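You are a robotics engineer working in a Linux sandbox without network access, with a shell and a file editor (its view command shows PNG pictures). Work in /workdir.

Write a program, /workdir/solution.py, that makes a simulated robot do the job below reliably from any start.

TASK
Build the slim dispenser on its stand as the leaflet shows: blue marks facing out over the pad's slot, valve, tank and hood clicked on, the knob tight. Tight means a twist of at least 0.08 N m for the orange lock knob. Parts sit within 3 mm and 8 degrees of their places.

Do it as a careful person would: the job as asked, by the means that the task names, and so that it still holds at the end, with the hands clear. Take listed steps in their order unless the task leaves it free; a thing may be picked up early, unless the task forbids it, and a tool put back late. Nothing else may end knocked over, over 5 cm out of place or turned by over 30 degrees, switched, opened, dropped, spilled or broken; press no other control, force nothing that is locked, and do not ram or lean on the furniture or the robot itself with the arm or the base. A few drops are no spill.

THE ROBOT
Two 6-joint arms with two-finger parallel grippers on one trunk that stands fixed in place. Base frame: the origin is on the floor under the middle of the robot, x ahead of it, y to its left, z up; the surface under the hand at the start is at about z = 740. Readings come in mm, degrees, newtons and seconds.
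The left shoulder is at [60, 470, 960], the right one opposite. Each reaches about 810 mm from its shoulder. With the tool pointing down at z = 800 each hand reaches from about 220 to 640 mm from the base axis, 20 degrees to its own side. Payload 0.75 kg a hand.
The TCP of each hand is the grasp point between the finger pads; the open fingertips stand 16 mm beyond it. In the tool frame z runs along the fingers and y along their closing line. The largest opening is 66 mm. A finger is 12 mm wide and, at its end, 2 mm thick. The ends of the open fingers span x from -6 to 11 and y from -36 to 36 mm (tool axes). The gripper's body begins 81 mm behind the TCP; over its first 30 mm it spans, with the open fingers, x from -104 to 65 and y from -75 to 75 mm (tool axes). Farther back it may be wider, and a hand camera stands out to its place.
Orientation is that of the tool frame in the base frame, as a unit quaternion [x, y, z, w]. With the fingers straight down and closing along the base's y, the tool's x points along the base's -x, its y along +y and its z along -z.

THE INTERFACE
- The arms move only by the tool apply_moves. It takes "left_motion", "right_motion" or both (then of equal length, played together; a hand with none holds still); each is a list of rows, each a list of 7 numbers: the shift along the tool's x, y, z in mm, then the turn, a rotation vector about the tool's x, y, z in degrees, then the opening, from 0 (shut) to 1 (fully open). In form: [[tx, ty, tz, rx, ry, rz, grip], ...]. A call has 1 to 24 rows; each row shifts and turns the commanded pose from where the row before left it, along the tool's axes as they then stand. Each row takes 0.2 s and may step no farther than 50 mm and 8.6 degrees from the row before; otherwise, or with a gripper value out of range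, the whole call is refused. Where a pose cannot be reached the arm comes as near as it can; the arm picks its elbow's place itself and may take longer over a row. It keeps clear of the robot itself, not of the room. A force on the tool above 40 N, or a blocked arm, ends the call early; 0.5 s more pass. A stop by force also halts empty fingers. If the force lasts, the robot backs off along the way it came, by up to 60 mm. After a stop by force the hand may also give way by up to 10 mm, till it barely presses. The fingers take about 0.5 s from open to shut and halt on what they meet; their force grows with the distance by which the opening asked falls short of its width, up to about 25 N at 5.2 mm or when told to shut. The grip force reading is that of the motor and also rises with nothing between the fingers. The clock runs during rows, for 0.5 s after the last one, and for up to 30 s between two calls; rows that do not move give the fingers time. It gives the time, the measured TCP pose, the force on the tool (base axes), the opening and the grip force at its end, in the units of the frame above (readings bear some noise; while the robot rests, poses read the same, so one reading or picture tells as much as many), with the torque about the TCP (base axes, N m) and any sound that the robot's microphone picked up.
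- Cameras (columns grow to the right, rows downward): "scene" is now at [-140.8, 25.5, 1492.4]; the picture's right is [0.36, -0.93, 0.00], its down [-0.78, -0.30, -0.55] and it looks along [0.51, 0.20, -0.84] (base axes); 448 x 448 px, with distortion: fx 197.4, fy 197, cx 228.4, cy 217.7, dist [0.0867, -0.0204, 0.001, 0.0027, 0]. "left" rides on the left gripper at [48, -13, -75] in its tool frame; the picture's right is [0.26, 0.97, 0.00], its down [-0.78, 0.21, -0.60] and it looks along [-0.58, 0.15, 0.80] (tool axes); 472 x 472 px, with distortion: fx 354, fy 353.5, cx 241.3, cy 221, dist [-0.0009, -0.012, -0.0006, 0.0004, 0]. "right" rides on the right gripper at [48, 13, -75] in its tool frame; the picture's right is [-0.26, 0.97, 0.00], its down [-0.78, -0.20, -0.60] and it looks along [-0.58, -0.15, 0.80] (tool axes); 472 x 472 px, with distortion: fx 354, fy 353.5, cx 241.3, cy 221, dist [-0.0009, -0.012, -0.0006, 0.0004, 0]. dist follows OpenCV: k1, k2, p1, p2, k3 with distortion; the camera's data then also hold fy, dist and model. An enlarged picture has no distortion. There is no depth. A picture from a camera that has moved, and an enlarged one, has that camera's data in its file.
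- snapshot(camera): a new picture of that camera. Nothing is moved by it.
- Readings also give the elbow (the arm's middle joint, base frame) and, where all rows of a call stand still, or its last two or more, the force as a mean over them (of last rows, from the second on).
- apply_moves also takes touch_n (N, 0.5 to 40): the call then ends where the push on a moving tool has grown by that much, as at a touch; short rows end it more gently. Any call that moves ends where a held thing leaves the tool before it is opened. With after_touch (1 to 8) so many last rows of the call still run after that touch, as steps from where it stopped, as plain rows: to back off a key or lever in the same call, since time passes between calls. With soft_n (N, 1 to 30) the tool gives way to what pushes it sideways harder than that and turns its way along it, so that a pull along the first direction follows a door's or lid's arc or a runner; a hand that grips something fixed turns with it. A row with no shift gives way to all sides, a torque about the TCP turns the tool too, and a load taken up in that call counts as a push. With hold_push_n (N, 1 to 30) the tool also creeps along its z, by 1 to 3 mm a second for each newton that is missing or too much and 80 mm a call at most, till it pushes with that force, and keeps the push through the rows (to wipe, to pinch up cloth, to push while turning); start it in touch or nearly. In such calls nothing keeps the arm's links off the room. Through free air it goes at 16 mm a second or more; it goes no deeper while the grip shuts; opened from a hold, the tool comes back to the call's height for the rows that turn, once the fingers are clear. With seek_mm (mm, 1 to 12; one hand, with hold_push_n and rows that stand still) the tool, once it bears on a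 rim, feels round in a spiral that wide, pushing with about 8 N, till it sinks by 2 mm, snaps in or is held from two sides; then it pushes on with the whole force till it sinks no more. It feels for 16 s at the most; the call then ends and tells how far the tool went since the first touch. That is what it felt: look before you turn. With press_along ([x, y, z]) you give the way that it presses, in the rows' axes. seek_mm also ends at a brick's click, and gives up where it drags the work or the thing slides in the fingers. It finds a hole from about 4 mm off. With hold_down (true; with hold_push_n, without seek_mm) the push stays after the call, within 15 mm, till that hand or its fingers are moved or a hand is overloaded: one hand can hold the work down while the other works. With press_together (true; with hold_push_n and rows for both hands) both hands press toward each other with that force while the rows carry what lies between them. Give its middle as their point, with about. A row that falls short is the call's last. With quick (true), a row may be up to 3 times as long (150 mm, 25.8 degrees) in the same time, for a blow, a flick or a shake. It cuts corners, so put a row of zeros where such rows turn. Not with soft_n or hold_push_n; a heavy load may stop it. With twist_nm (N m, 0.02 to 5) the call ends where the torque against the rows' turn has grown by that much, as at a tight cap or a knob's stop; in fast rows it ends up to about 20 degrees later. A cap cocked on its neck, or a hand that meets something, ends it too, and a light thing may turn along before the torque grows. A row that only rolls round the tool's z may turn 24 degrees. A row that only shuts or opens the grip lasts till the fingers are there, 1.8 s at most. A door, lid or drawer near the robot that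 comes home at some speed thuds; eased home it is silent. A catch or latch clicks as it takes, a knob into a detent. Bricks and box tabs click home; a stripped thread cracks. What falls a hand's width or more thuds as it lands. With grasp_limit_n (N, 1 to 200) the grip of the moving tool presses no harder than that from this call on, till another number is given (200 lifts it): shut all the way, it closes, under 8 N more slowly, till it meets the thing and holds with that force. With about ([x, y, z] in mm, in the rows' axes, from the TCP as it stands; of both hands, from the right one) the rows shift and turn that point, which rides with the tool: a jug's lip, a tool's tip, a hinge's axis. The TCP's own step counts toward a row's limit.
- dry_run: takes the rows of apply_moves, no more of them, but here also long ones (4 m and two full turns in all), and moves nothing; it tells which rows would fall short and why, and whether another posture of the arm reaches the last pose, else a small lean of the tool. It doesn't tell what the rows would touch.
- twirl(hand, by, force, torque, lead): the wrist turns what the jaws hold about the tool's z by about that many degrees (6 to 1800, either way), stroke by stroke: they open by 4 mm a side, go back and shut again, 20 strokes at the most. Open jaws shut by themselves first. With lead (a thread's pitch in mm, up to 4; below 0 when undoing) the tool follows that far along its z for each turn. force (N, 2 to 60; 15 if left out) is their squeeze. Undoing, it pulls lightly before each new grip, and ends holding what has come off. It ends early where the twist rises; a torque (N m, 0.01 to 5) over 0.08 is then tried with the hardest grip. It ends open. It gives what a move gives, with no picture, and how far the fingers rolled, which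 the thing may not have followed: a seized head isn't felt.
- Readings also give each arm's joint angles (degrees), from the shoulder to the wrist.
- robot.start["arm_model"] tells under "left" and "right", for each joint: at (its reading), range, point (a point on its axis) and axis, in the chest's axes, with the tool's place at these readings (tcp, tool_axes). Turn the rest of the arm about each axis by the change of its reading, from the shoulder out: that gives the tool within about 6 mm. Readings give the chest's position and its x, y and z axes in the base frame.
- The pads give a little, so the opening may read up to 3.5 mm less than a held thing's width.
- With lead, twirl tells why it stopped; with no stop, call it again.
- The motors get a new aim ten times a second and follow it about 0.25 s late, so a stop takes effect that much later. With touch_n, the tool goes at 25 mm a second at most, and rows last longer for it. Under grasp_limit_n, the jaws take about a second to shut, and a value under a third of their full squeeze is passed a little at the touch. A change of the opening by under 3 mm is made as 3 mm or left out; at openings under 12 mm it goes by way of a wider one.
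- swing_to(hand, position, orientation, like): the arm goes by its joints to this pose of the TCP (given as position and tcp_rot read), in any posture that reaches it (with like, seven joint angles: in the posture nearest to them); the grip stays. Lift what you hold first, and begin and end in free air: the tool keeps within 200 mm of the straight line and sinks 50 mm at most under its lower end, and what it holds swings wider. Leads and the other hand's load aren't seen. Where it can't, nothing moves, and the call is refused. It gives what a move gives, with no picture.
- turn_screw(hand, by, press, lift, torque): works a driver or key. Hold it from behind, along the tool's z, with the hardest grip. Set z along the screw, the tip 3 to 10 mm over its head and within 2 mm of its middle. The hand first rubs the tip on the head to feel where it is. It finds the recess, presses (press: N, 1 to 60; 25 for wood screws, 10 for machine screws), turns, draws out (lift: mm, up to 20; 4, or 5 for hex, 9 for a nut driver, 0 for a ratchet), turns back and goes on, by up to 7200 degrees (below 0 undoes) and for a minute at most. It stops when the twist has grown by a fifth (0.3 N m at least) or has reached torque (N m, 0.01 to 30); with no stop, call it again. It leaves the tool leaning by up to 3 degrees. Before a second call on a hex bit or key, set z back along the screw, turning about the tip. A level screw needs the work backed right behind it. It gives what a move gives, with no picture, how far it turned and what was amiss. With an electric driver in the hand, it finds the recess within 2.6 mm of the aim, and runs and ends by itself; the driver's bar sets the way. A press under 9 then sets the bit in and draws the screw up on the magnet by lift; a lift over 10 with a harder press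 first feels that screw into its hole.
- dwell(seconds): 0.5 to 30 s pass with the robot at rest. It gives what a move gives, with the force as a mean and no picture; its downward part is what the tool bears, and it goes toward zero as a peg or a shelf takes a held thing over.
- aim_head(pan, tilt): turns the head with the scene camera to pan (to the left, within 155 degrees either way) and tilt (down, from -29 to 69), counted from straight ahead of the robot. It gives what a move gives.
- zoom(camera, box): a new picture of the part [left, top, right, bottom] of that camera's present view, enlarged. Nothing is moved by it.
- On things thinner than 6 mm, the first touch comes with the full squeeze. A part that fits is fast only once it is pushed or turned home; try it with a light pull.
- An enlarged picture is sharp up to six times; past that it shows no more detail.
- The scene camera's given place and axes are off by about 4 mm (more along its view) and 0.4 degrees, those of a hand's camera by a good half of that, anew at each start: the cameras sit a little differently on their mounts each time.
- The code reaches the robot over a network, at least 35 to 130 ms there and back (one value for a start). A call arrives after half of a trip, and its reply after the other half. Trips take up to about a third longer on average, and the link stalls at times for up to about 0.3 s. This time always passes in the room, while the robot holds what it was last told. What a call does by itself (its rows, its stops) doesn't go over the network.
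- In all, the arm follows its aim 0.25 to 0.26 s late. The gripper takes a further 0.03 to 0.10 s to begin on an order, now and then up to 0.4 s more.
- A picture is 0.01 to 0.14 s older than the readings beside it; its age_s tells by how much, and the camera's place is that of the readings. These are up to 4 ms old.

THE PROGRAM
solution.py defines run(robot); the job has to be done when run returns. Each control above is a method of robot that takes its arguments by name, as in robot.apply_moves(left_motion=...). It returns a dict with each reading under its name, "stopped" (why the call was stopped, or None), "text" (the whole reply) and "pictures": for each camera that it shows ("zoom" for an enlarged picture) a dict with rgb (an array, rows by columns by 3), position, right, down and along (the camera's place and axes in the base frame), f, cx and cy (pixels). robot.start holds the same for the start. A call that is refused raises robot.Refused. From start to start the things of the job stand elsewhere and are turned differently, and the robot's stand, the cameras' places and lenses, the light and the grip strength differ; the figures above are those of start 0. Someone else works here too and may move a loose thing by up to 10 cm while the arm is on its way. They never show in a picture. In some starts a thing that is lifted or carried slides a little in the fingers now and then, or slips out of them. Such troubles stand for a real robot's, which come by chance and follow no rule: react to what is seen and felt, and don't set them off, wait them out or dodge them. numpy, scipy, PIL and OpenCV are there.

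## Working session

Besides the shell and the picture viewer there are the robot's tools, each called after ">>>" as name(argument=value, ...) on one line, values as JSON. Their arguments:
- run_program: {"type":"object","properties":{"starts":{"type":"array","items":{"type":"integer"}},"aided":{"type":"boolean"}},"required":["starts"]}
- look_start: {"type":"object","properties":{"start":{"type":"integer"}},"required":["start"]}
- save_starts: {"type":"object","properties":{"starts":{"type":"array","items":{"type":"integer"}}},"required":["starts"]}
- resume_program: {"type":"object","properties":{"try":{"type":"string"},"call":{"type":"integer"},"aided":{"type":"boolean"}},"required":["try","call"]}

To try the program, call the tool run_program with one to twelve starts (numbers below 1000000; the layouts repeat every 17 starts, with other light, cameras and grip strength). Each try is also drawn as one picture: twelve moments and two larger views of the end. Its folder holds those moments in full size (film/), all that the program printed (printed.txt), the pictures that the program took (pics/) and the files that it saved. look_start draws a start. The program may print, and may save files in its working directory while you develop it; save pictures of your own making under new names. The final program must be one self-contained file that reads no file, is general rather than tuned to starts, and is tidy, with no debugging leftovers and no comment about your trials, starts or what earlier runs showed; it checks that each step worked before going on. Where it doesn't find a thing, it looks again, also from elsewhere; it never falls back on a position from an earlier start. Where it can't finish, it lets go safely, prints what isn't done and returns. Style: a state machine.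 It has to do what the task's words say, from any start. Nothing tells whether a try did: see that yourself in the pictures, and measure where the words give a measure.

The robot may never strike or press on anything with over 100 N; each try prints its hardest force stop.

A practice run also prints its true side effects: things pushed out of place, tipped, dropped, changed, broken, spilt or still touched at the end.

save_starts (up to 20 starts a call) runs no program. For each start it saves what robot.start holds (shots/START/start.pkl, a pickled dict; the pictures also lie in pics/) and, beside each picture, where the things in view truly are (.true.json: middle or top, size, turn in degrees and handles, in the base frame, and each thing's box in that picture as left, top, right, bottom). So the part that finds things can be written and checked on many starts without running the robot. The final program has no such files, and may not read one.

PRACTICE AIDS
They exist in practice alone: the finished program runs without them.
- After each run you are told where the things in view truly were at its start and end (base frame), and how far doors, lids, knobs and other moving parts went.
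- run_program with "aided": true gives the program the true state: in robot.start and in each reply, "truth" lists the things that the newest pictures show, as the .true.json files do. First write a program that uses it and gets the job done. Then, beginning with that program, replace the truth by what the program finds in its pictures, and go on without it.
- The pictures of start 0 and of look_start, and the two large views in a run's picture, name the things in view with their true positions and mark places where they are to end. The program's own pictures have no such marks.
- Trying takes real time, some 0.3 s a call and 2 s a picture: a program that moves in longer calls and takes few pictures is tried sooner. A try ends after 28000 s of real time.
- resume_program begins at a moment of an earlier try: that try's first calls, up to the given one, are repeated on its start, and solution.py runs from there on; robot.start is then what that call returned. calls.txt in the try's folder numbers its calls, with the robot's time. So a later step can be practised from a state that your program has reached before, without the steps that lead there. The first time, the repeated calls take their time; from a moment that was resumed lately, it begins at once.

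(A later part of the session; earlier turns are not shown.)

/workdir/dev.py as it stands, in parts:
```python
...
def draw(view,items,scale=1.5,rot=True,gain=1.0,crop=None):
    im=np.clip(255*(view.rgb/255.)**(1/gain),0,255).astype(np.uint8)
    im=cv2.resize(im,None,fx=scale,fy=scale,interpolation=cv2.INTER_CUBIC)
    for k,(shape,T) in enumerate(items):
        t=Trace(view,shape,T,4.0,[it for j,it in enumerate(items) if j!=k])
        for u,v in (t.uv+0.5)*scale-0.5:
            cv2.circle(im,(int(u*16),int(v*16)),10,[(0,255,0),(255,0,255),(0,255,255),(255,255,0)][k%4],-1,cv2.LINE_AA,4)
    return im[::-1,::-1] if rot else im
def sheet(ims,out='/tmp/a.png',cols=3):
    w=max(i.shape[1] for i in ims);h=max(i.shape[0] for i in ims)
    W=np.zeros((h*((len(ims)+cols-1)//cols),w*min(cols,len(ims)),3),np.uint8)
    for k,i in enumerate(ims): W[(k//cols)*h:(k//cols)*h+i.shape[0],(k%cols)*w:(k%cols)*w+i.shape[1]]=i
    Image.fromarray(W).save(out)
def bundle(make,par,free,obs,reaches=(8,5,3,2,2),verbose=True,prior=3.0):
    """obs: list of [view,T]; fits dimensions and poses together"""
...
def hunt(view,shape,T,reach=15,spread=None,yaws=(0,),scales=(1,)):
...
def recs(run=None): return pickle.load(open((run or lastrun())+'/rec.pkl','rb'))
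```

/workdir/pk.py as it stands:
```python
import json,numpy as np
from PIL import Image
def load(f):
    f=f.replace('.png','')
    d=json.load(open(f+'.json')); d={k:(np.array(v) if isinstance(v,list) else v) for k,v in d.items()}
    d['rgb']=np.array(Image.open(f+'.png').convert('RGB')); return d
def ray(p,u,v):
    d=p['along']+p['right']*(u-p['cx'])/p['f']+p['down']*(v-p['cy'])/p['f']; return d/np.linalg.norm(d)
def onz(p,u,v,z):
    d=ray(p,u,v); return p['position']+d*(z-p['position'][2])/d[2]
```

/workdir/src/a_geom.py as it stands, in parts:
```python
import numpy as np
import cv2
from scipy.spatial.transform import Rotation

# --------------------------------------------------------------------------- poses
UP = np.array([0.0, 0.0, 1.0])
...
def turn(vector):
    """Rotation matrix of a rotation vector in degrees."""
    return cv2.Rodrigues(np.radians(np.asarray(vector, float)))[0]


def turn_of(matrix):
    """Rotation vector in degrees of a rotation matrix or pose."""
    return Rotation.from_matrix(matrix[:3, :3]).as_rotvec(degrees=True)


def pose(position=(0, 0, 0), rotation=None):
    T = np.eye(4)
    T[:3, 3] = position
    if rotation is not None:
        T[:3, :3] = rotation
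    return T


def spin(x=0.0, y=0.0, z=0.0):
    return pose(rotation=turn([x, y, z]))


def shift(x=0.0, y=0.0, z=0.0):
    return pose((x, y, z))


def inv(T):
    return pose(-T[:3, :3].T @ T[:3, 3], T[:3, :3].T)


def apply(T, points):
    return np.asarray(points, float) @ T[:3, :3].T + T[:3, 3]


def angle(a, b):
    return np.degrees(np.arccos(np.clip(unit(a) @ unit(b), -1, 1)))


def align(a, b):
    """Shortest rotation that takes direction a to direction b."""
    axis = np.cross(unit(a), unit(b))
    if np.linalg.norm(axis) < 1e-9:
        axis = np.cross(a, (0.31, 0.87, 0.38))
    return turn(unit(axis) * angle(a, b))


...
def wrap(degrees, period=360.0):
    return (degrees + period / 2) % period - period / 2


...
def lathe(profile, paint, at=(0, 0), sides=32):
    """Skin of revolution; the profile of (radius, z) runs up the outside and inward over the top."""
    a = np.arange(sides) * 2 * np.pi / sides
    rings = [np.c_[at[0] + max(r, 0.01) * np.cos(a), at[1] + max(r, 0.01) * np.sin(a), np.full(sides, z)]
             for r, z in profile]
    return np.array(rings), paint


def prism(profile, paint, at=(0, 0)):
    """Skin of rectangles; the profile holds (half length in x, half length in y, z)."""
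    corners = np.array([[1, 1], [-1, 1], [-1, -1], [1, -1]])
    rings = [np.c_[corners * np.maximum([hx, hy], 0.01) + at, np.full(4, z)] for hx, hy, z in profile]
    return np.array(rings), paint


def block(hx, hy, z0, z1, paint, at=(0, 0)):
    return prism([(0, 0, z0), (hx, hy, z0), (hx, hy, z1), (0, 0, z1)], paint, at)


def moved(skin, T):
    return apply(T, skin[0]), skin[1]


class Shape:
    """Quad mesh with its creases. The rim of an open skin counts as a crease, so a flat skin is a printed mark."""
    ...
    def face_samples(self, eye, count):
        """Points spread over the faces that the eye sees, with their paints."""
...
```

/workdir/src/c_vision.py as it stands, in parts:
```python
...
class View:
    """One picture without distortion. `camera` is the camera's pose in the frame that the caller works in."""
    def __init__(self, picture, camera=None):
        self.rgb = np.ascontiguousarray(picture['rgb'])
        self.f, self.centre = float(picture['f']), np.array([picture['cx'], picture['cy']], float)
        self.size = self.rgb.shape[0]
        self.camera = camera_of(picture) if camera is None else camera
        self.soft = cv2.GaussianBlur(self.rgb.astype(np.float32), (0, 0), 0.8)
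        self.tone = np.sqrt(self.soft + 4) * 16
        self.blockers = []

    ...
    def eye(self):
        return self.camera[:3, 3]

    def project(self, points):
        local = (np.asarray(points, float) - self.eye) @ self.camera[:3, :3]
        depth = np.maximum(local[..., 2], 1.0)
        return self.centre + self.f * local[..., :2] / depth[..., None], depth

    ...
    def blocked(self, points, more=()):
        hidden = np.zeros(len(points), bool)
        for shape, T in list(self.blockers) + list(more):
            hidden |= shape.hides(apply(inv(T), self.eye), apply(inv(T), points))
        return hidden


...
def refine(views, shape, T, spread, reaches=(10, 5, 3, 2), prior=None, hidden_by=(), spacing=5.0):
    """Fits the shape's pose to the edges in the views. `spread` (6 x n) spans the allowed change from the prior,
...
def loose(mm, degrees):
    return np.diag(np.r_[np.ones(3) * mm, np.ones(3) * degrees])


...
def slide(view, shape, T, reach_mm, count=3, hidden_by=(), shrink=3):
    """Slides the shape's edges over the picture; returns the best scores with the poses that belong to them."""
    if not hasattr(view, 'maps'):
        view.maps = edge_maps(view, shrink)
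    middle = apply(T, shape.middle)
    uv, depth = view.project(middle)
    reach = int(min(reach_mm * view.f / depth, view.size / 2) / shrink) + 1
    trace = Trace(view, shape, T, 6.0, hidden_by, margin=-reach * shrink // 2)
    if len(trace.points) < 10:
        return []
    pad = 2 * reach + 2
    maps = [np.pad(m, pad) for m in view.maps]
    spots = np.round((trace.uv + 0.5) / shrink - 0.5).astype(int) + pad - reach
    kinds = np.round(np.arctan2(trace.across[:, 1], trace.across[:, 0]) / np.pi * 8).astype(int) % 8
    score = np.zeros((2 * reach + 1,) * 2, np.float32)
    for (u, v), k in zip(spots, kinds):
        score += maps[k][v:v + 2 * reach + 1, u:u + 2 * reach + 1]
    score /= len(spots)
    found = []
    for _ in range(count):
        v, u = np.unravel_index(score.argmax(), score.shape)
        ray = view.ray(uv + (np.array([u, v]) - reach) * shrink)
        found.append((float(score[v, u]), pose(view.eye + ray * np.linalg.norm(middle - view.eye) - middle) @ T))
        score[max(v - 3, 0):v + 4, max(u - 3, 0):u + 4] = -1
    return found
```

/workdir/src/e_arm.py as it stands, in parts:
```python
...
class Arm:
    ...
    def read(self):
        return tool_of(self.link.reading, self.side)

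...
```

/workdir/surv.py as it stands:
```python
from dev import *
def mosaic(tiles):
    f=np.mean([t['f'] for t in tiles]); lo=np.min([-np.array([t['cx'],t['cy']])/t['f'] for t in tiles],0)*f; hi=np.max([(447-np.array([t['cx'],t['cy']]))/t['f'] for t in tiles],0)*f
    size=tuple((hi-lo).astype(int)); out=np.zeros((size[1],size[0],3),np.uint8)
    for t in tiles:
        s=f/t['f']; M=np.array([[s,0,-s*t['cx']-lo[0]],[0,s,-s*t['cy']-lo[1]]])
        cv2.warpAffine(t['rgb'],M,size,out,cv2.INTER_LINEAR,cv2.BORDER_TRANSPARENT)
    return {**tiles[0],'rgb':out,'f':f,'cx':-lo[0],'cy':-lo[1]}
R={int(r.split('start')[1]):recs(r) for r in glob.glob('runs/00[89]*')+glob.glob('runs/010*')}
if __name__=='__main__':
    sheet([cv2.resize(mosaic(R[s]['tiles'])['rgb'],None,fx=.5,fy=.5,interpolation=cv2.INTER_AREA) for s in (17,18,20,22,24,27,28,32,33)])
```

View /tmp/a.png

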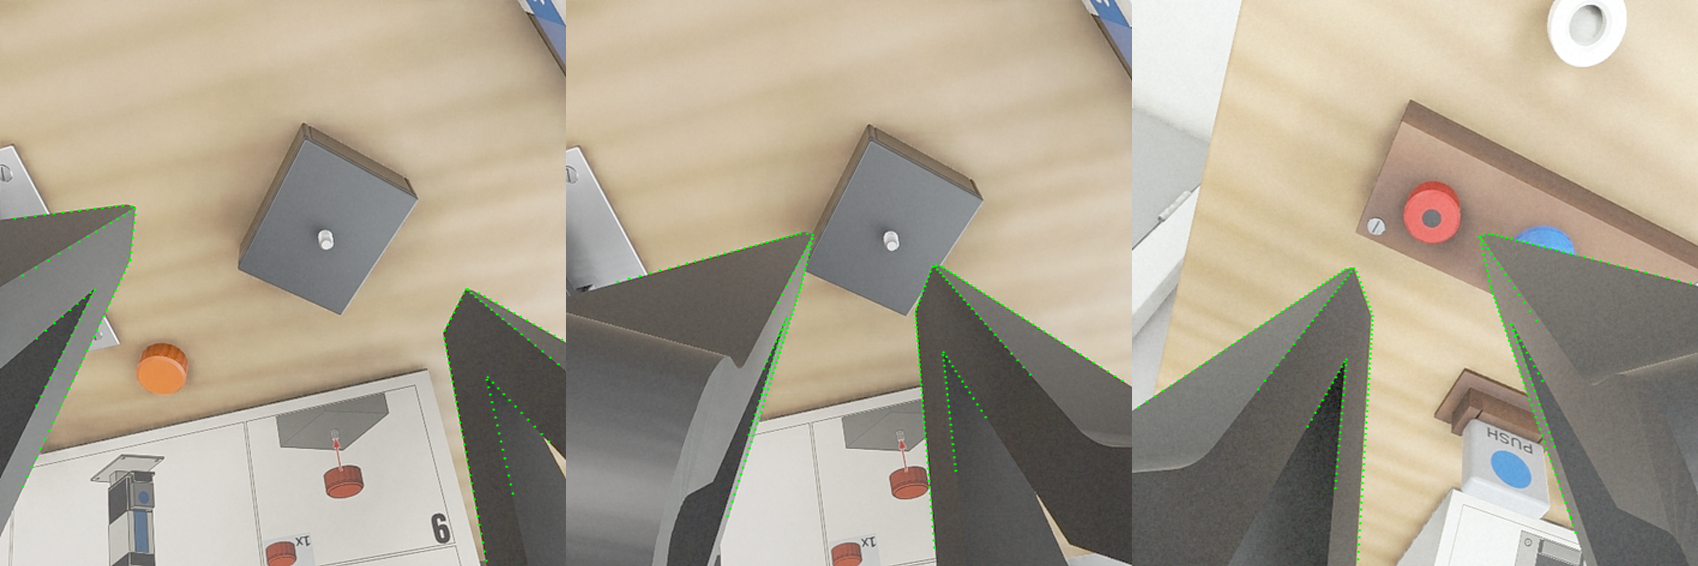

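```bash
cd /workdir
python - <<'EOF'
import pickle
print({k:round(float(v),2) for k,v in pickle.load(open('/tmp/stand2.pkl','rb')).items()})
EOF
python m_parts.py | grep -v '^\[\['
python - <<'EOF'
from surv import *
print([ (t['name'],t['size'],t['centre'],t.get('foot_top_z')) for t in (R[17]['truth']['things'] if isinstance(R[17]['truth'],dict) else R[17]['truth']) if 'leaf' in t['name'] or 'cartr' in t['name'] or 'stand' in t['name'] or 'base' in t['name']])
st=R[17]['start']; print(st['arm_model']['left']['range'],st['arm_model']['left']['at'])
EOF
```

```text
{'px': 54.65, 'py': 49.82, 'pz': 3.0, 'pc': 4.89, 'ux': 10.29, 'uy': 21.58, 'uc': 22.45, 'b0': 29.23, 'b1': 35.26, 'bb': 32.67, 'bf': 47.96, 'by': 27.86, 'sx': 29.7, 'sy': 24.75, 's1': 41.17, 's2': 44.32, 'sc': 3.21, 'sw': 3.17, 'r': 11.96, 'rz': 49.16, 'rc': 7.52, 'rh': 5.99, 'rd': 1.6, 'lx': 6.48, 'ly': 21.62, 'lz': 51.17, 'lw': 1.56, 'ix': 3.37, 'iy': 19.45, 'ld': 11.37, 'lc': -41.59, 'wx': 45.1, 'wy': 40.1, 'wr': 4.06, 'wz': -0.03}
hy=27.92±0.03 w=3.30±0.04 zd=65.77±0.08 z1=142.22±0.12 z2=148.17±0.12 z3=150.74±0.13 sx=29.43±0.04 sy=24.33±0.04 r=21.00±0.05 rc=16.42±0.03 rh=16.81±0.07 cd=1.76±1.92 l=15.43±0.07
scores [0.74 0.69 0.75 0.71 0.71 0.83 0.83]
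hy=27.83±0.02 h=24.18±0.06 r=3.09±0.04 t=33.84±0.12 c=1.26±0.19 rt=1.97±0.07
scores [0.83 0.87 0.69 0.78]
c=1.60±0.08 rt=11.81±0.02
scores [0.7]
r=15.12±0.11 z1=26.30±0.21 ri=12.89±0.02
scores [0.69]
rt=1.97±0.31 r=5.14±0.08 zt=5.62±0.28 z1=28.91±0.11 c=-0.00±0.02 rc=7.39±0.03 rh=5.91±0.02 cd=1.11±0.07 zi=31.79±0.16
scores [0.15 0.82]
hx=24.94±0.03 hy=74.85±0.07 h=33.80±0.21 rh=6.24±0.07 sr=3.59±0.06 sx=18.00±0.09 sy=67.99±0.09 pR=14.21±0.03 p1=49.90±0.24 pr=13.52±0.03 ph=61.60±0.24 pc=0.01±0.03 prc=6.62±0.09 prh=5.91±0.13 pcd=1.40±0.92 pzi=53.08±0.36 vr=11.03±0.03 vh=44.16±0.22 vc=-0.01±0.03 vd=3.89±0.08
scores [0.3  0.87 0.83 0.8  0.8 ]
bx=20.67±0.05 by=36.21±0.09 bz=3.81±0.05 hx=11.80±0.03 hy=27.98±0.07 hz=20.86±0.07 z0=23.30±0.07 x=6.90±0.03 y=23.66±0.07 c=-0.01±0.02 o=0.16±0.04 dr=12.49±0.05 dz=51.39±0.08
scores [0.71 0.79 0.75]
[('blue cartridge', [31.0, 31.0, 63.0], [400.0, 570.0, 772.0], [740.0, 803.0])]
[[-175.0, 175.0], [-104.0, 70.0], [0.0, 0.0], [2.0, 178.0], [-175.0, 175.0], [-105.0, 126.0], [-175.0, 175.0]] [38.4, 19.42, 0.0, 81.28, 0.08, 80.62, 38.23]
```

```bash
cd /workdir; python - <<'EOF'
from dev import *
rec=recs('runs/007_start4')
ims=[cv2.resize(np.clip(255*(r['pic']['rgb']/255.)**0.7,0,255).astype(np.uint8)[::-1,::-1],None,fx=1,fy=1) for r in rec if r['tag'] in('pad','pump','nozzle','knob','strainer')]
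print(len(ims)); sheet(ims[:8],cols=4)
EOF
```

```text
9
```

View /tmp/a.png

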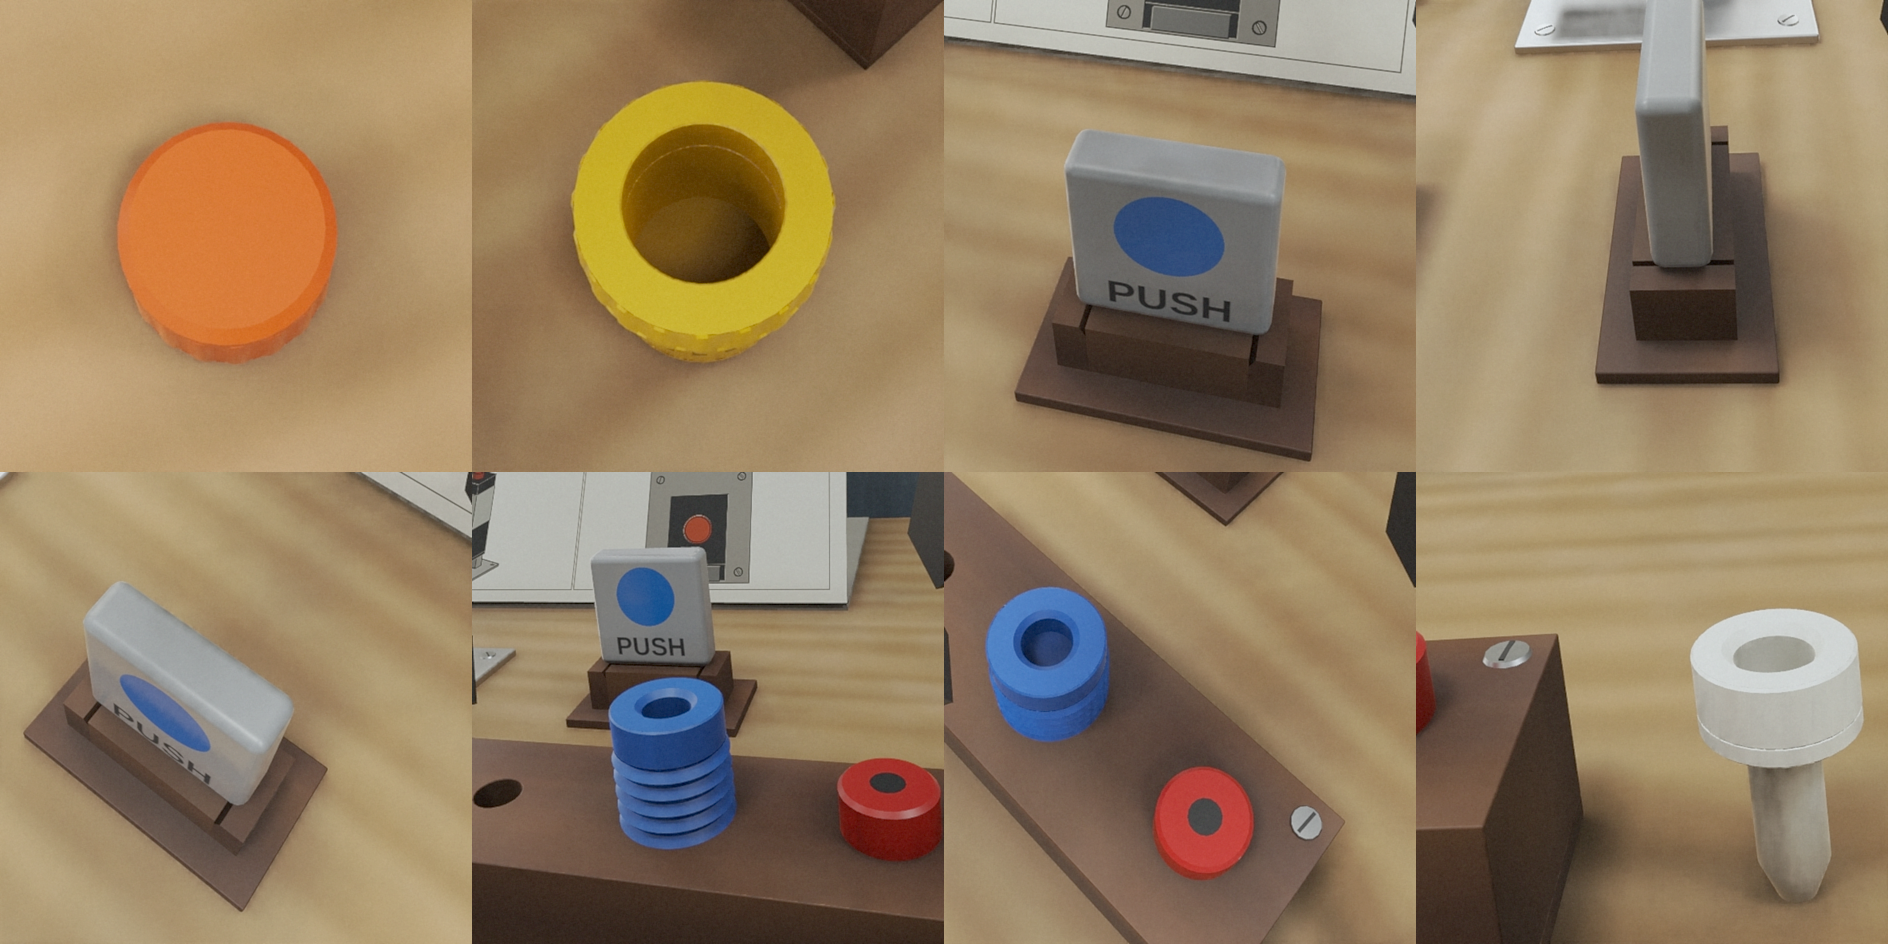

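```bash
cd /workdir; python - <<'EOF'
import re
s=open('src/a_geom.py').read()
s=s.replace('''import numpy as np
import cv2
from scipy.spatial.transform import Rotation
''','''from functools import lru_cache

import cv2
import numpy as np
from scipy.spatial import ConvexHull
from scipy.spatial.transform import Rotation
''')
s+='''

class Solid:
    """A box or an upright cylinder that the hands have to keep clear of."""

    def __init__(self, half, z0, z1, at=(0, 0), placed=np.eye(4)):
        self.round = np.isscalar(half)
        self.half = np.r_[np.ones(2) * half, (z1 - z0) / 2]
        self.placed = placed @ shift(at[0], at[1], (z0 + z1) / 2)
        self.radius = np.linalg.norm(self.half)

    def distance(self, T, points):
        """Signed distances from the points to this solid of a thing at the pose T."""
        T = T @ self.placed
        local = np.abs((points - T[:3, 3]) @ T[:3, :3])
        if self.round:
            local = np.c_[np.hypot(local[:, 0], local[:, 1]), local[:, 2]]
        over = local - self.half[self.round:]
        return np.linalg.norm(np.maximum(over, 0), axis=1) + np.minimum(over.max(1), 0)

    def surface(self, spacing):
        axes = [np.linspace(-h, h, int(2 * h / spacing) + 2) for h in self.half]
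        grid = np.stack(np.meshgrid(*axes), -1).reshape(-1, 3)
        grid = grid[(np.abs(grid) > self.half - 1e-6).any(1)]
        if self.round:
            grid[:, :2] *= np.minimum(self.half[0] / np.maximum(np.hypot(grid[:, 0], grid[:, 1]), 1e-6), 1)[:, None]
        return apply(self.placed, grid)
'''
open('src/a_geom.py','w').write(s)
EOF
cat > src/b_things.py <<'EOF'


# --------------------------------------------------------------------------- the things of the job

TABLE = 740.0


class Kind:
    """What a thing looks like and the room it takes. `turns` lists the turns about z that leave it the same;
    None stands for all of them."""

    def __init__(self, skins, solids, turns=(0,), main=None, seat=None):
        self.shape, self.solids, self.turns, self.seat = Shape(skins), solids, turns, seat
        self.main = main or skins[0][1]
        self.surface = np.concatenate([solid.surface(8.0) for solid in solids])

    def rests(self, weight_at):
        """The ways in which it can lie on a level top, as poses over the point beneath its middle."""
        hull = ConvexHull(self.shape.points).equations
        found = []
        for normal, offset in zip(hull[:, :3], hull[:, 3]):
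            foot = weight_at - normal * (normal @ weight_at + offset)
            same = any(abs(normal[2] - n[2]) < 0.05 if self.turns is None else
                       any(angle(turn([0, 0, t]) @ normal, n) < 3 for t in self.turns) for n, _ in found)
            if not same and (hull[:, :3] @ foot + hull[:, 3]).max() < 1e-3:
                found.append((normal, -offset))
        poses = [pose((0, 0, height), align(normal, -UP)) for normal, height in sorted(found, key=lambda f: f[0][2])]
        return [shift(*-apply(T, self.shape.middle)[:2]) @ T for T in poses]


def dot(radius, z, paint, at=(0, 0)):
    return lathe([(radius, z + 0.05), (0, z + 0.05)], paint, at, 16)


def on_front(skin, x, z):
    """Moves a flat mark onto the face that looks along -x."""
    return moved(skin, shift(x - 0.05, 0, z) @ spin(y=-90))


STAND = Kind(
    [prism([(54.8, 49.9, 0), (54.8, 49.9, 3), (0, 0, 3)], 'steel', (5, 0)),
     prism([(10.3, 21.6, 3), (10.3, 21.6, 29.2)], 'steel', (22.5, 0)),
     block(40.35, 27.9, 29.2, 35.2, 'dark', (-7.65, 0)),
     prism([(29.7, 24.75, 35.2), (29.7, 24.75, 41.2), (27.7, 22.75, 44.2), (26.55, 21.6, 44.2), (26.55, 21.6, 35.2)], 'dark'),
     lathe([(12, 35.2), (12, 49.2), (7.5, 49.2), (6, 47.6), (6, 29.2)], 'dark'),
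     prism([(6.5, 21.6, 35.2), (6.5, 21.6, 51.2), (5, 20.1, 51.2), (3.4, 19.4, 40), (3.4, 19.4, 35.2)], 'dark', (-41.6, 0))]
    + [dot(4, 3, 'steel', (5 + x, y)) for x in (-45, 45) for y in (-40, 40)],
    [Solid((55, 50), 0, 3, (5, 0)), Solid((11, 22), 3, 29, (22.5, 0)), Solid((40.5, 28), 29, 35.2, (-7.5, 0)),
     Solid((30, 25), 35, 44.2), Solid(12, 35, 49.2), Solid((6.5, 21.6), 35, 51.2, (-41.6, 0))], main='dark')

RACK = Kind(
    [block(25, 75, 0, 34, 'brown'), dot(3.8, 34.3, 'steel', (18, -68)), dot(3.8, 34.3, 'steel', (-18, 68))]
    + [dot(6.2, 34, 'dark', (0, y)) for y in (-50, 0, 50)],
    [Solid((25, 75), 0, 34)], turns=(0, 180))

HOLDER = Kind(
    [block(20.7, 36.1, 0, 4, 'brown'), block(11.8, 28, 4, 21, 'brown')],
    [Solid((21, 36), 0, 4), Solid((12, 28), 0, 21)], turns=(0, 180))

LEAFLET = Kind(
    [moved(block(143, 210, -3, 0, 'white'), shift(-40, 0, 134) @ spin(y=-67))],
    [Solid((143, 210), -4, 0, placed=shift(-40, 0, 134) @ spin(y=-67)), Solid((97, 210), 0, 4)])

NOZZLE = Kind(
    [lathe([(0, 0), (2, 0), (5.15, 5.6), (5.15, 29), (12, 29), (12, 40), (7.4, 40), (5.9, 38.6), (5.9, 31.8), (0, 31.8)], 'white')],
    [Solid(5.2, 0, 29), Solid(12, 29, 40)], turns=None, seat=shift(z=20.2))

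PUMP = Kind(
    [lathe([(0, 0), (3.6, 0), (5.15, 2), (5.15, 8), (14.1, 8), (14.1, 24), (13.5, 24), (13.5, 36), (7.4, 36), (5.9, 34.6),
            (5.9, 27.5), (0, 27.5)], 'blue')],
    [Solid(5.2, 0, 8), Solid(14, 8, 36)], turns=None, seat=shift(z=52.2))

VALVE = Kind(
    [lathe([(0, 0), (3.6, 0), (5.15, 2), (5.15, 8), (11, 8), (11, 18), (10, 19), (0, 19)], 'red'), dot(3.9, 19, 'dark')],
    [Solid(5.2, 0, 8), Solid(11, 8, 19)], turns=None, seat=shift(z=80.2))

TANK = Kind(
    [prism([(33, 28, 66), (33, 28, 142), (29.5, 24.4, 142), (29.5, 24.4, 148), (0, 0, 148)], 'white'),
     prism([(0, 0, 63), (29.9, 24.9, 63), (29.9, 24.9, 0), (33, 28, 0), (33, 28, 66)], 'dark'),
     lathe([(21, 148), (21, 151), (16.5, 151), (16.5, 148.1)], 'white'),
     on_front(prism([(71, 15.5, 0), (0, 0, 0)], 'blue'), -33, 71)],
    [Solid((33, 28), 63, 142), Solid((29.5, 24.5), 142, 148), Solid(21, 148, 151.5)]
    + [Solid((1.5, 28), 0, 63, (x, 0)) for x in (-31.5, 31.5)] + [Solid((33, 1.5), 0, 63, (0, y)) for y in (-26.5, 26.5)],
    seat=shift(z=35.2))

PAD = Kind(
    [prism([(0, 0, 19), (5.8, 22.2, 19), (7, 23.4, 20.2), (7, 23.4, 61.8), (5.8, 22.2, 63), (0, 0, 63)], 'grey'),
     block(2.8, 18.5, 0, 19, 'grey'), on_front(dot(12.5, 0, 'blue'), -7, 47.4)],
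    [Solid((7, 23.2), 19, 63), Solid((3, 18.5), 0, 19)], seat=shift(-41.6, 0, 35.2))

STRAINER = Kind(
    [lathe([(0, 0), (13, 0), (15.1, 2), (15.1, 26.2), (20.3, 26.2), (20.3, 37), (12.9, 37), (12.9, 3), (0, 3)], 'yellow')],
    [Solid(15.1, 0, 26), Solid(20.4, 26, 37)], turns=None, seat=shift(z=160.2))

HOOD = Kind(
    [prism([(0, 0, 21), (30, 25, 21), (30, 25, 0), (32.95, 27.9, 0), (32.95, 27.9, 24), (0, 0, 24)], 'dark'),
     lathe([(3.05, 24), (3.05, 32.7), (2, 34), (0, 34)], 'steel', sides=16)],
    [Solid((33, 28), 0, 24), Solid(3, 24, 34)], turns=(0, 180), seat=shift(z=177.2))

KNOB = Kind(
    [lathe([(0, 11), (3.6, 11), (3.6, 0), (13.3, 0), (13.3, 12.4), (11.8, 14), (0, 14)], 'orange')],
    [Solid(13.3, 0, 14)], turns=None, seat=shift(z=201.2))

PARTS = dict(nozzle=NOZZLE, pump=PUMP, valve=VALVE, tank=TANK, pad=PAD, strainer=STRAINER, hood=HOOD, knob=KNOB)
FIXTURES = dict(stand=STAND, rack=RACK, holder=HOLDER, leaflet=LEAFLET)

# --------------------------------------------------------------------------- the gripper

WIDEST = 66.0
TIP = np.array([2.9, 0.0, 16.3])        # between the fingertips, in the tool's frame
BODY = [Solid((32, 75), -125, -81), Solid((52, 26), -160, -81, (-52, 0)), Solid((33, 28), -125, -70, (33, 0)),
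        Solid((36, 40), -230, -125)]


def finger_ring(width, back):
    """Corners of one finger's cross-section, so many mm behind its tip."""
    inner, outer = width / 2 - 0.08 + 0.102 * min(back, 62), width / 2 + 1.7 + 0.441 * min(back, 55)
    low, high = -2.1 - 0.36 * min(back, 75), 7.9 + 0.197 * back if back <= 55 else 30
    return [(x, y, TIP[2] - back) for x, y in ((high, outer), (low, outer), (low, inner), (high, inner))]


@lru_cache(16)
def finger_shape(width):
    """Both fingers with their cut-outs; only the edges near the tips are fit for measuring."""
    rings = np.array([finger_ring(width, back) for back in (90, 64, 55, 42, 0, 0)])
    rings[-1] += 0.999 * (rings[-1].mean(0) - rings[-1])
    notch = np.array([(x, width / 2 - 0.13 + 0.102 * back, TIP[2] - back) for x, back in ((5.6, 37.7), (1.75, 17.7), (-5.4, 37.7))])
    notch = np.array([notch, notch + 0.999 * (notch.mean(0) - notch)])
    shape = Shape([(skin, 'dark') for one in (rings, notch) for skin in (one, (one * (1, -1, 1))[:, ::-1])])
    shape.usable &= shape.ends[:, :, 2].max(1) > -10
    return shape
EOF
sed -i '/^WIDEST = 66.0$/d' src/e_arm.py
cat > t.py <<'EOF'
from surv import *
for k,K in PARTS.items():
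    print(k,[ (round(angle(T[:3,2],UP)),round(float(apply(T,K.shape.middle)[2]),1)) for T in K.rests(K.shape.middle+ (0,0,{'nozzle':8,'valve':2.5,'hood':-3,'pad':7}.get(k,0)))])
st=pickle.load(open('shots/0/start.pkl','rb')); 
for s in (17,19,22):
    print([t for t in R[s]['start']['truth']['things'] if 'leaf' in t['name']] if isinstance(R[s]['start']['truth'],dict) else [t for t in R[s]['start']['truth'] if 'leaf' in t['name']])
print(type(R[17]['truth']),[t['name'] for t in R[17]['truth']])
EOF
python t.py
```

```text
nozzle [(0, 20.0), (74, 8.9), (180, 20.0)]
pump [(0, 18.0), (37, 16.5), (90, 14.0), (180, 18.0)]
valve [(0, 9.5), (47, 9.1), (90, 10.9), (180, 9.5)]
tank [(0, 75.5), (90, 28.0), (90, 33.0), (90, 28.0), (90, 33.0), (161, 78.2), (161, 78.2), (165, 78.3), (180, 75.5)]
pad [(0, 31.5), (90, 23.4), (90, 23.4), (90, 7.1), (90, 7.1), (135, 38.0), (135, 38.0), (180, 31.5)]
strainer [(0, 18.5), (78, 18.1), (180, 18.5)]
hood [(0, 17.0), (90, 27.9), (90, 33.0), (159, 16.6), (162, 16.8), (166, 17.0), (166, 17.0), (180, 17.0)]
knob [(0, 7.0), (90, 13.2), (180, 7.0)]
[{'name': 'dispenser leaflet', 'centre': [639.0, 90.0, 873.0], 'size': [420.0, 193.0, 265.0], 'yaw': -90.0, 'tilt': 0, 'foot_top_z': [740.0, 1005.0]}]
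[{'name': 'dispenser leaflet', 'centre': [695.0, 38.0, 873.0], 'size': [420.0, 193.0, 265.0], 'yaw': -90.0, 'tilt': 0, 'foot_top_z': [740.0, 1005.0]}]
[{'name': 'dispenser leaflet', 'centre': [700.0, 9.0, 873.0], 'size': [420.0, 193.0, 265.0], 'yaw': -95.0, 'tilt': 0, 'foot_top_z': [740.0, 1005.0]}]
<class 'list'> ['white nozzle', 'blue pump', 'grey push pad', 'yellow strainer', 'red valve', 'dispenser tank body', 'tank hood', 'orange lock knob', 'blue cartridge', 'chrome push cap']
```

```bash
cd /workdir; python - <<'EOF'
s=open('src/b_things.py').read()
a=s.index('    def rests(self, weight_at):'); b=s.index('def dot(')
s=s[:a]+'''    def resting(self, tilt):
        """Its pose over the point beneath its middle, when it lies on a level top with that tilt."""
        T = spin(*tilt)
        return shift(*-apply(T, self.shape.middle)[:2], -apply(T, self.shape.points)[:, 2].min()) @ T


'''+s[b:]
s=s.replace('''    """What a thing looks like and the room it takes. `turns` lists the turns about z that leave it the same;
    None stands for all of them."""

    def __init__(self, skins, solids, turns=(0,), main=None, seat=None):''','''    """What a thing looks like and the room it takes. `turns` lists the turns about z that leave it the same
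    (None: all of them), `tilts` the ways it can come to lie, and `seat` is its place in the stand's frame."""

    def __init__(self, skins, solids, turns=(0,), tilts=((0, 0),), main=None, seat=None):''')
s=s.replace("        self.surface = np.concatenate([solid","        self.rests = [self.resting(tilt) for tilt in tilts]\n        self.surface = np.concatenate([solid")
for k,t in (("seat=shift(z=20.2)","((0, 0), (0, 73.7), (0, 180))"),("seat=shift(z=52.2)","((0, 0), (0, 90), (0, 180))"),("seat=shift(z=80.2)","((0, 0), (0, 47), (0, 90), (0, 180))"),
   ("seat=shift(z=35.2)","((0, 0), (90, 0), (-90, 0), (0, 90), (0, -90), (0, 180))"),("seat=shift(-41.6, 0, 35.2)","((0, 90), (0, -90), (90, 0), (-90, 0), (0, 180))"),
   ("seat=shift(z=160.2)","((0, 0), (0, 78), (0, 180))"),("seat=shift(z=177.2)","((0, 0), (159, 0), (0, 162), (90, 0), (0, 90))"),("seat=shift(z=201.2)","((0, 0), (0, 90), (0, 180))")):
    assert k in s; s=s.replace(k,f"tilts={t}, {k}")
open('src/b_things.py','w').write(s)
s=open('src/c_vision.py').read()
s=s.replace("self.size = self.rgb.shape[0]","self.size = np.array(self.rgb.shape[1::-1])").replace("view.size / 2) / shrink","view.size.min() / 2) / shrink")
open('src/c_vision.py','w').write(s)
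EOF
cat > t.py <<'EOF'
from surv import *
LF={17:(639,90,-90),18:(695,61,-88),19:(695,38,-90),22:(700,9,-95),24:(657,170,-92),25:(628,104,-88),26:(654,-47,-88),28:(689,-60,-90),31:(689,40,-90),32:(668,-1,-86),33:(659,33,-98)}
def make(p): return Shape([moved(prism([(p['l'],210,0),(0,0,0)],'white'),np.eye(4))])
obs=[];T0=[]
for s,(x,y,yaw) in LF.items():
    v=View(mosaic(R[s]['tiles'])); B=pose((x,y,740))@spin(z=yaw+90); best=None
    for a in (58,62,66,70):
        A=B@shift(-96+145*np.cos(np.radians(a)),0,134)@spin(y=-a)
        r=refine([v],make(dict(l=146)),A,loose(10,3),(20,14,10,6,4,3))
        if best is None or r[1]>best[1]: best=r
    obs.append([v,best[0]]); T0.append(B); print(s,round(best[1],2),(inv(B)@best[0])[:3,3],turn_of(inv(B)@best[0]))
par=bundle(make,dict(l=146.),['l'],obs,(6,4,3,2,2))
print(np.median([np.r_[(inv(B)@o[1])[:3,3],turn_of(inv(B)@o[1])] for B,o in zip(T0,obs)],0))
sheet([draw(v,[(make(par),T)],.7,rot=False) for v,T in obs[:2]])
EOF
python t.py
```

```text
17 0.78 [-23.24   1.86 134.28] [ -0.29 -59.01  -0.18]
18 0.77 [-35.73   2.23 130.04] [  0.3  -58.91  -0.37]
19 0.81 [-18.59  -0.83 134.03] [  0.45 -59.41   0.13]
22 0.78 [-20.61   1.11 145.3 ] [  0.05 -59.51  -0.05]
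24 0.78 [-28.36   4.22 137.58] [ -0.58 -59.78  -0.27]
25 0.81 [-32.29   7.74 143.23] [ -3.81 -58.7   -1.69]
26 0.81 [-28.36  -3.25 139.78] [  0.35 -59.62   0.19]
28 0.81 [-18.71   3.64 140.22] [  0.68 -59.91  -0.02]
31 0.78 [-21.91   0.84 143.64] [ -4.97 -59.41  -2.87]
32 0.8 [-21.81  -0.33 134.43] [  0.31 -59.76   0.19]
33 0.83 [-35.91  -3.03 147.13] [ -4.36 -59.67  -1.71]
l=146.67±0.07
scores [0.8  0.78 0.83 0.8  0.79 0.85 0.83 0.83 0.81 0.82 0.83]
[-22.51   1.03 139.04  -0.05 -60.07  -0.07]
```

View /tmp/a.png

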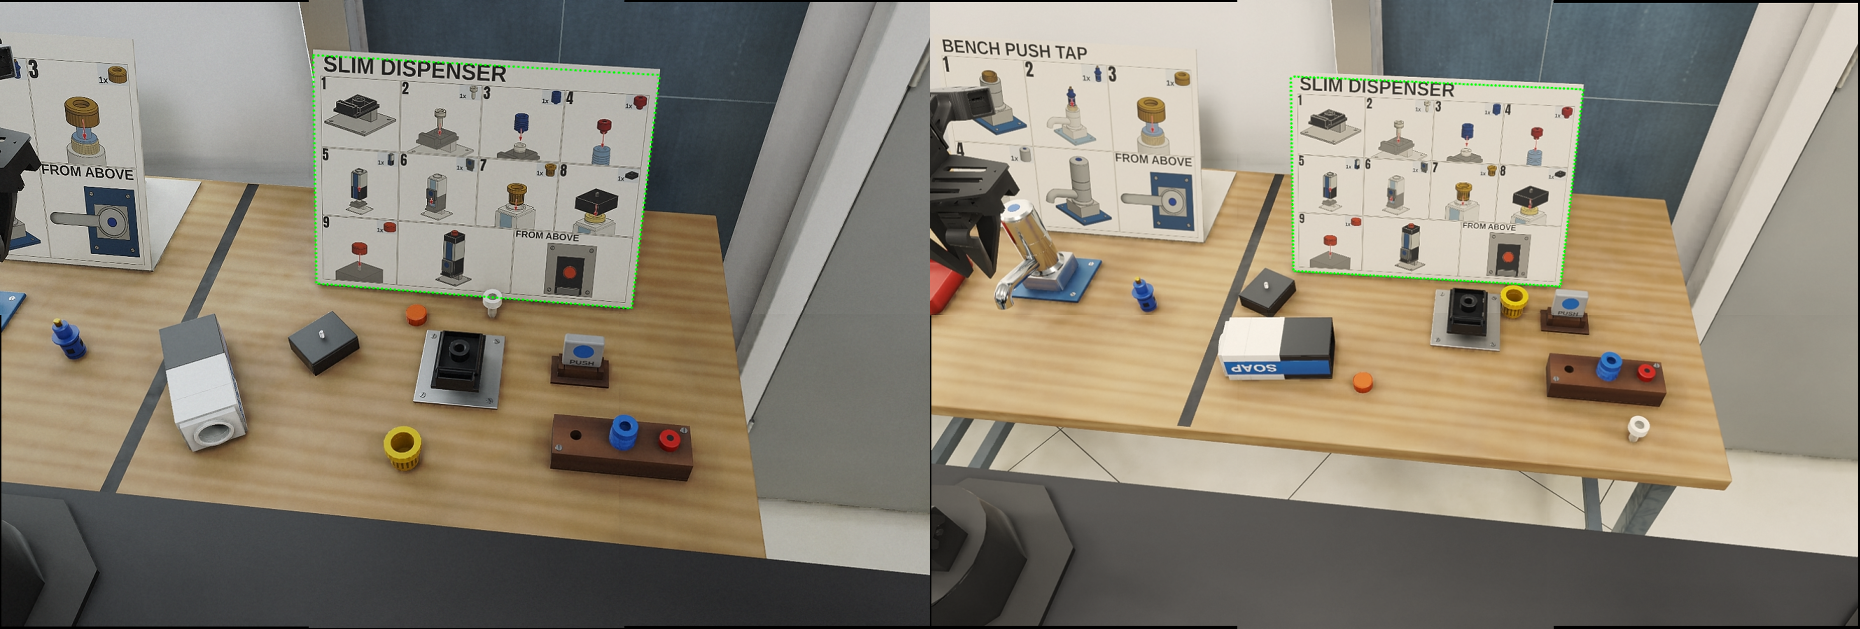

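```bash
cd /workdir; python - <<'EOF'
s=open('src/b_things.py').read()
a=s.index('LEAFLET = Kind('); b=s.index('NOZZLE = Kind(')
s=s[:a]+'''PANEL = shift(-21.5, 0, 134.5) @ spin(y=-60)
LEAFLET = Kind(
    [moved(prism([(150, 210, 0), (0, 0, 0)], 'white'), PANEL)],
    [Solid((151, 210), -5, 0, placed=PANEL), Solid((97, 210), 0, 4)])

'''+s[b:]
open('src/b_things.py','w').write(s)
EOF
cat >> surv.py <<'EOF'
NAMES={'white nozzle':'nozzle','blue pump':'pump','grey push pad':'pad','yellow strainer':'strainer','red valve':'valve','dispenser tank body':'tank','tank hood':'hood','orange lock knob':'knob'}
KINDS={**PARTS,**FIXTURES}
LF={0:(639,90,-90),1:(695,61,-88),2:(695,38,-90),3:(720,-10,-83),4:(639,90,-90),5:(700,9,-95),6:(639,90,-90),7:(657,170,-92),8:(628,104,-88),9:(654,-47,-88),10:(621,-13,-90),11:(689,-60,-90),12:(695,79,-89),13:(689,-60,-90),14:(689,40,-90),15:(668,-1,-86),16:(659,33,-98)}
def truth(s):
    out={}
    for t in R[17+s%17]['truth']:
        k=NAMES.get(t['name'])
        if not k: continue
        x,y,z=t['centre']; K=PARTS[k]
        if k=='tank': T=pose((x,y,740))@spin(z=t['yaw']+90)@K.rests[1]; T=T if T[1,0]*np.cos(np.radians(t['yaw']))-T[0,0]*np.sin(np.radians(t['yaw']))<0 else pose((x,y,740))@spin(z=t['yaw']-90)@K.rests[2]
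        elif k=='nozzle' and z<755: T=pose((x,y,740))@spin(z=-150)@K.rests[1]
        else: T=pose((x,y,{'pump':766,'valve':766,'pad':744}.get(k,740)))@spin(z=t['yaw']+90)
        out[k]=T
    P=out['pad'][:3,3]*(1,1,0)+(0,0,740)
    out['holder']=pose(P); out['stand']=pose(P+(-15,145,0)); out['rack']=pose(P+(-110,-45,0))
    x,y,yaw=LF[s%17]; out['leaflet']=pose((x,y,740))@spin(z=yaw+90)
    return out
EOF
cat > t.py <<'EOF'
from surv import *
import collections
D=collections.defaultdict(list); ims=[]
for s in sorted(R):
    v=View(mosaic(R[s]['tiles'])); tr=truth(s); hsv=cv2.cvtColor(v.soft/255,cv2.COLOR_RGB2HSV)
    A,sc=hunt(v,STAND.shape,tr['stand'],20,loose(8,.5)); off=pose(A[:3,3]-tr['stand'][:3,3]); items={}
    for k,T in tr.items():
        items[k]=(KINDS[k].shape,refine([v],KINDS[k].shape,off@T,np.diag([3,3,1,.1,.1,2]),(6,4,3,2))[0])
    for k,(sh,T) in items.items():
        p,paint=sh.face_samples(apply(inv(T),v.eye),150); W=apply(T,p); keep=~v.blocked(W,[it for j,it in items.items() if j!=k])
        uv=v.project(W[keep])[0].round().astype(int)
        for c,pt in zip(hsv[uv[:,1],uv[:,0]],paint[keep]): D[(pt,k)].append(c)
    g=np.array([(x,y,0) for x in range(-200,50,20) for y in range(-300,300,20)]); W=apply(off@tr['stand'],g); W=W[~v.blocked(W,items.values())]
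    uv=v.project(W)[0].round().astype(int); D[('wood','')]+=list(hsv[uv[:,1],uv[:,0]])
    if s in(17,27): ims.append(draw(v,list(items.values()),1.3,rot=False)[330:900,250:1400])
for k in sorted(D):
    a=np.array(D[k]); a[:,0]=wrap(a[:,0]-100)+100; print(k,len(a),*[np.percentile(a[:,i],[5,25,50,75,95]).round(2 if i else 0) for i in range(3)])
sheet(ims,cols=1)
EOF
python t.py
```

```text
(np.str_('blue'), 'pad') 287 [212. 213. 215. 216. 217.] [0.66 0.76 0.79 0.81 0.82] [0.41 0.47 0.54 0.59 0.62]
(np.str_('blue'), 'pump') 2298 [210. 214. 218. 220. 222.] [0.59 0.72 0.76 0.79 0.85] [0.34 0.5  0.59 0.68 0.77]
(np.str_('blue'), 'tank') 87 [212. 214. 217. 220. 230.] [0.04 0.18 0.46 0.67 0.74] [0.36 0.48 0.53 0.58 0.76]
(np.str_('brown'), 'holder') 851 [17. 20. 21. 23. 29.] [0.38 0.48 0.54 0.61 0.66] [0.13 0.17 0.21 0.25 0.33]
(np.str_('brown'), 'rack') 1825 [16. 19. 21. 22. 25.] [0.36 0.5  0.55 0.59 0.64] [0.15 0.21 0.27 0.36 0.47]
(np.str_('dark'), 'hood') 1926 [ 22.  30.  42. 169. 216.] [0.03 0.05 0.1  0.2  0.46] [0.1  0.2  0.25 0.34 0.49]
(np.str_('dark'), 'rack') 31 [20. 21. 23. 24. 26.] [0.56 0.62 0.65 0.68 0.71] [0.07 0.09 0.1  0.12 0.15]
(np.str_('dark'), 'stand') 598 [-16.  28.  56. 202. 233.] [0.02 0.05 0.09 0.16 0.31] [0.03 0.08 0.11 0.14 0.23]
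(np.str_('dark'), 'tank') 756 [ 15.  30.  53. 191. 217.] [0.02 0.05 0.09 0.16 0.38] [0.06 0.16 0.22 0.27 0.47]
(np.str_('dark'), 'valve') 191 [-23.   0.   3.   6.  24.] [0.09 0.22 0.42 0.6  0.7 ] [0.14 0.19 0.24 0.31 0.45]
(np.str_('grey'), 'pad') 1188 [ 21.  32.  42. 162. 214.] [0.01 0.04 0.07 0.11 0.27] [0.33 0.41 0.53 0.6  0.71]
(np.str_('orange'), 'knob') 2360 [15. 18. 22. 26. 28.] [0.7  0.75 0.8  0.86 0.94] [0.45 0.62 0.76 0.82 0.89]
(np.str_('red'), 'valve') 1704 [2. 2. 3. 4. 6.] [0.71 0.77 0.81 0.87 0.93] [0.29 0.43 0.6  0.7  0.78]
(np.str_('steel'), 'hood') 34 [ 19.  35.  45. 172. 217.] [0.01 0.03 0.05 0.06 0.08] [0.58 0.65 0.7  0.76 0.81]
(np.str_('steel'), 'rack') 20 [11. 20. 23. 28. 46.] [0.08 0.1  0.14 0.16 0.31] [0.26 0.37 0.46 0.49 0.62]
(np.str_('steel'), 'stand') 431 [ 30.  36.  46.  90. 204.] [0.02 0.05 0.08 0.11 0.21] [0.24 0.39 0.49 0.56 0.66]
(np.str_('white'), 'leaflet') 2550 [ 34.  39.  45.  56. 192.] [0.02 0.05 0.07 0.11 0.22] [0.28 0.67 0.74 0.79 0.87]
(np.str_('white'), 'nozzle') 2133 [ 33.  36.  40.  49. 161.] [0.02 0.05 0.09 0.15 0.26] [0.48 0.63 0.75 0.83 0.92]
(np.str_('white'), 'tank') 835 [ 31.  38.  52. 190. 207.] [0.01 0.02 0.05 0.06 0.11] [0.59 0.78 0.84 0.88 0.96]
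('wood', '') 4841 [33. 35. 36. 37. 40.] [0.28 0.37 0.43 0.48 0.54] [0.48 0.59 0.66 0.72 0.78]
(np.str_('yellow'), 'strainer') 1774 [36. 38. 44. 51. 53.] [0.69 0.83 0.89 0.95 1.  ] [0.32 0.44 0.61 0.78 0.85]
```

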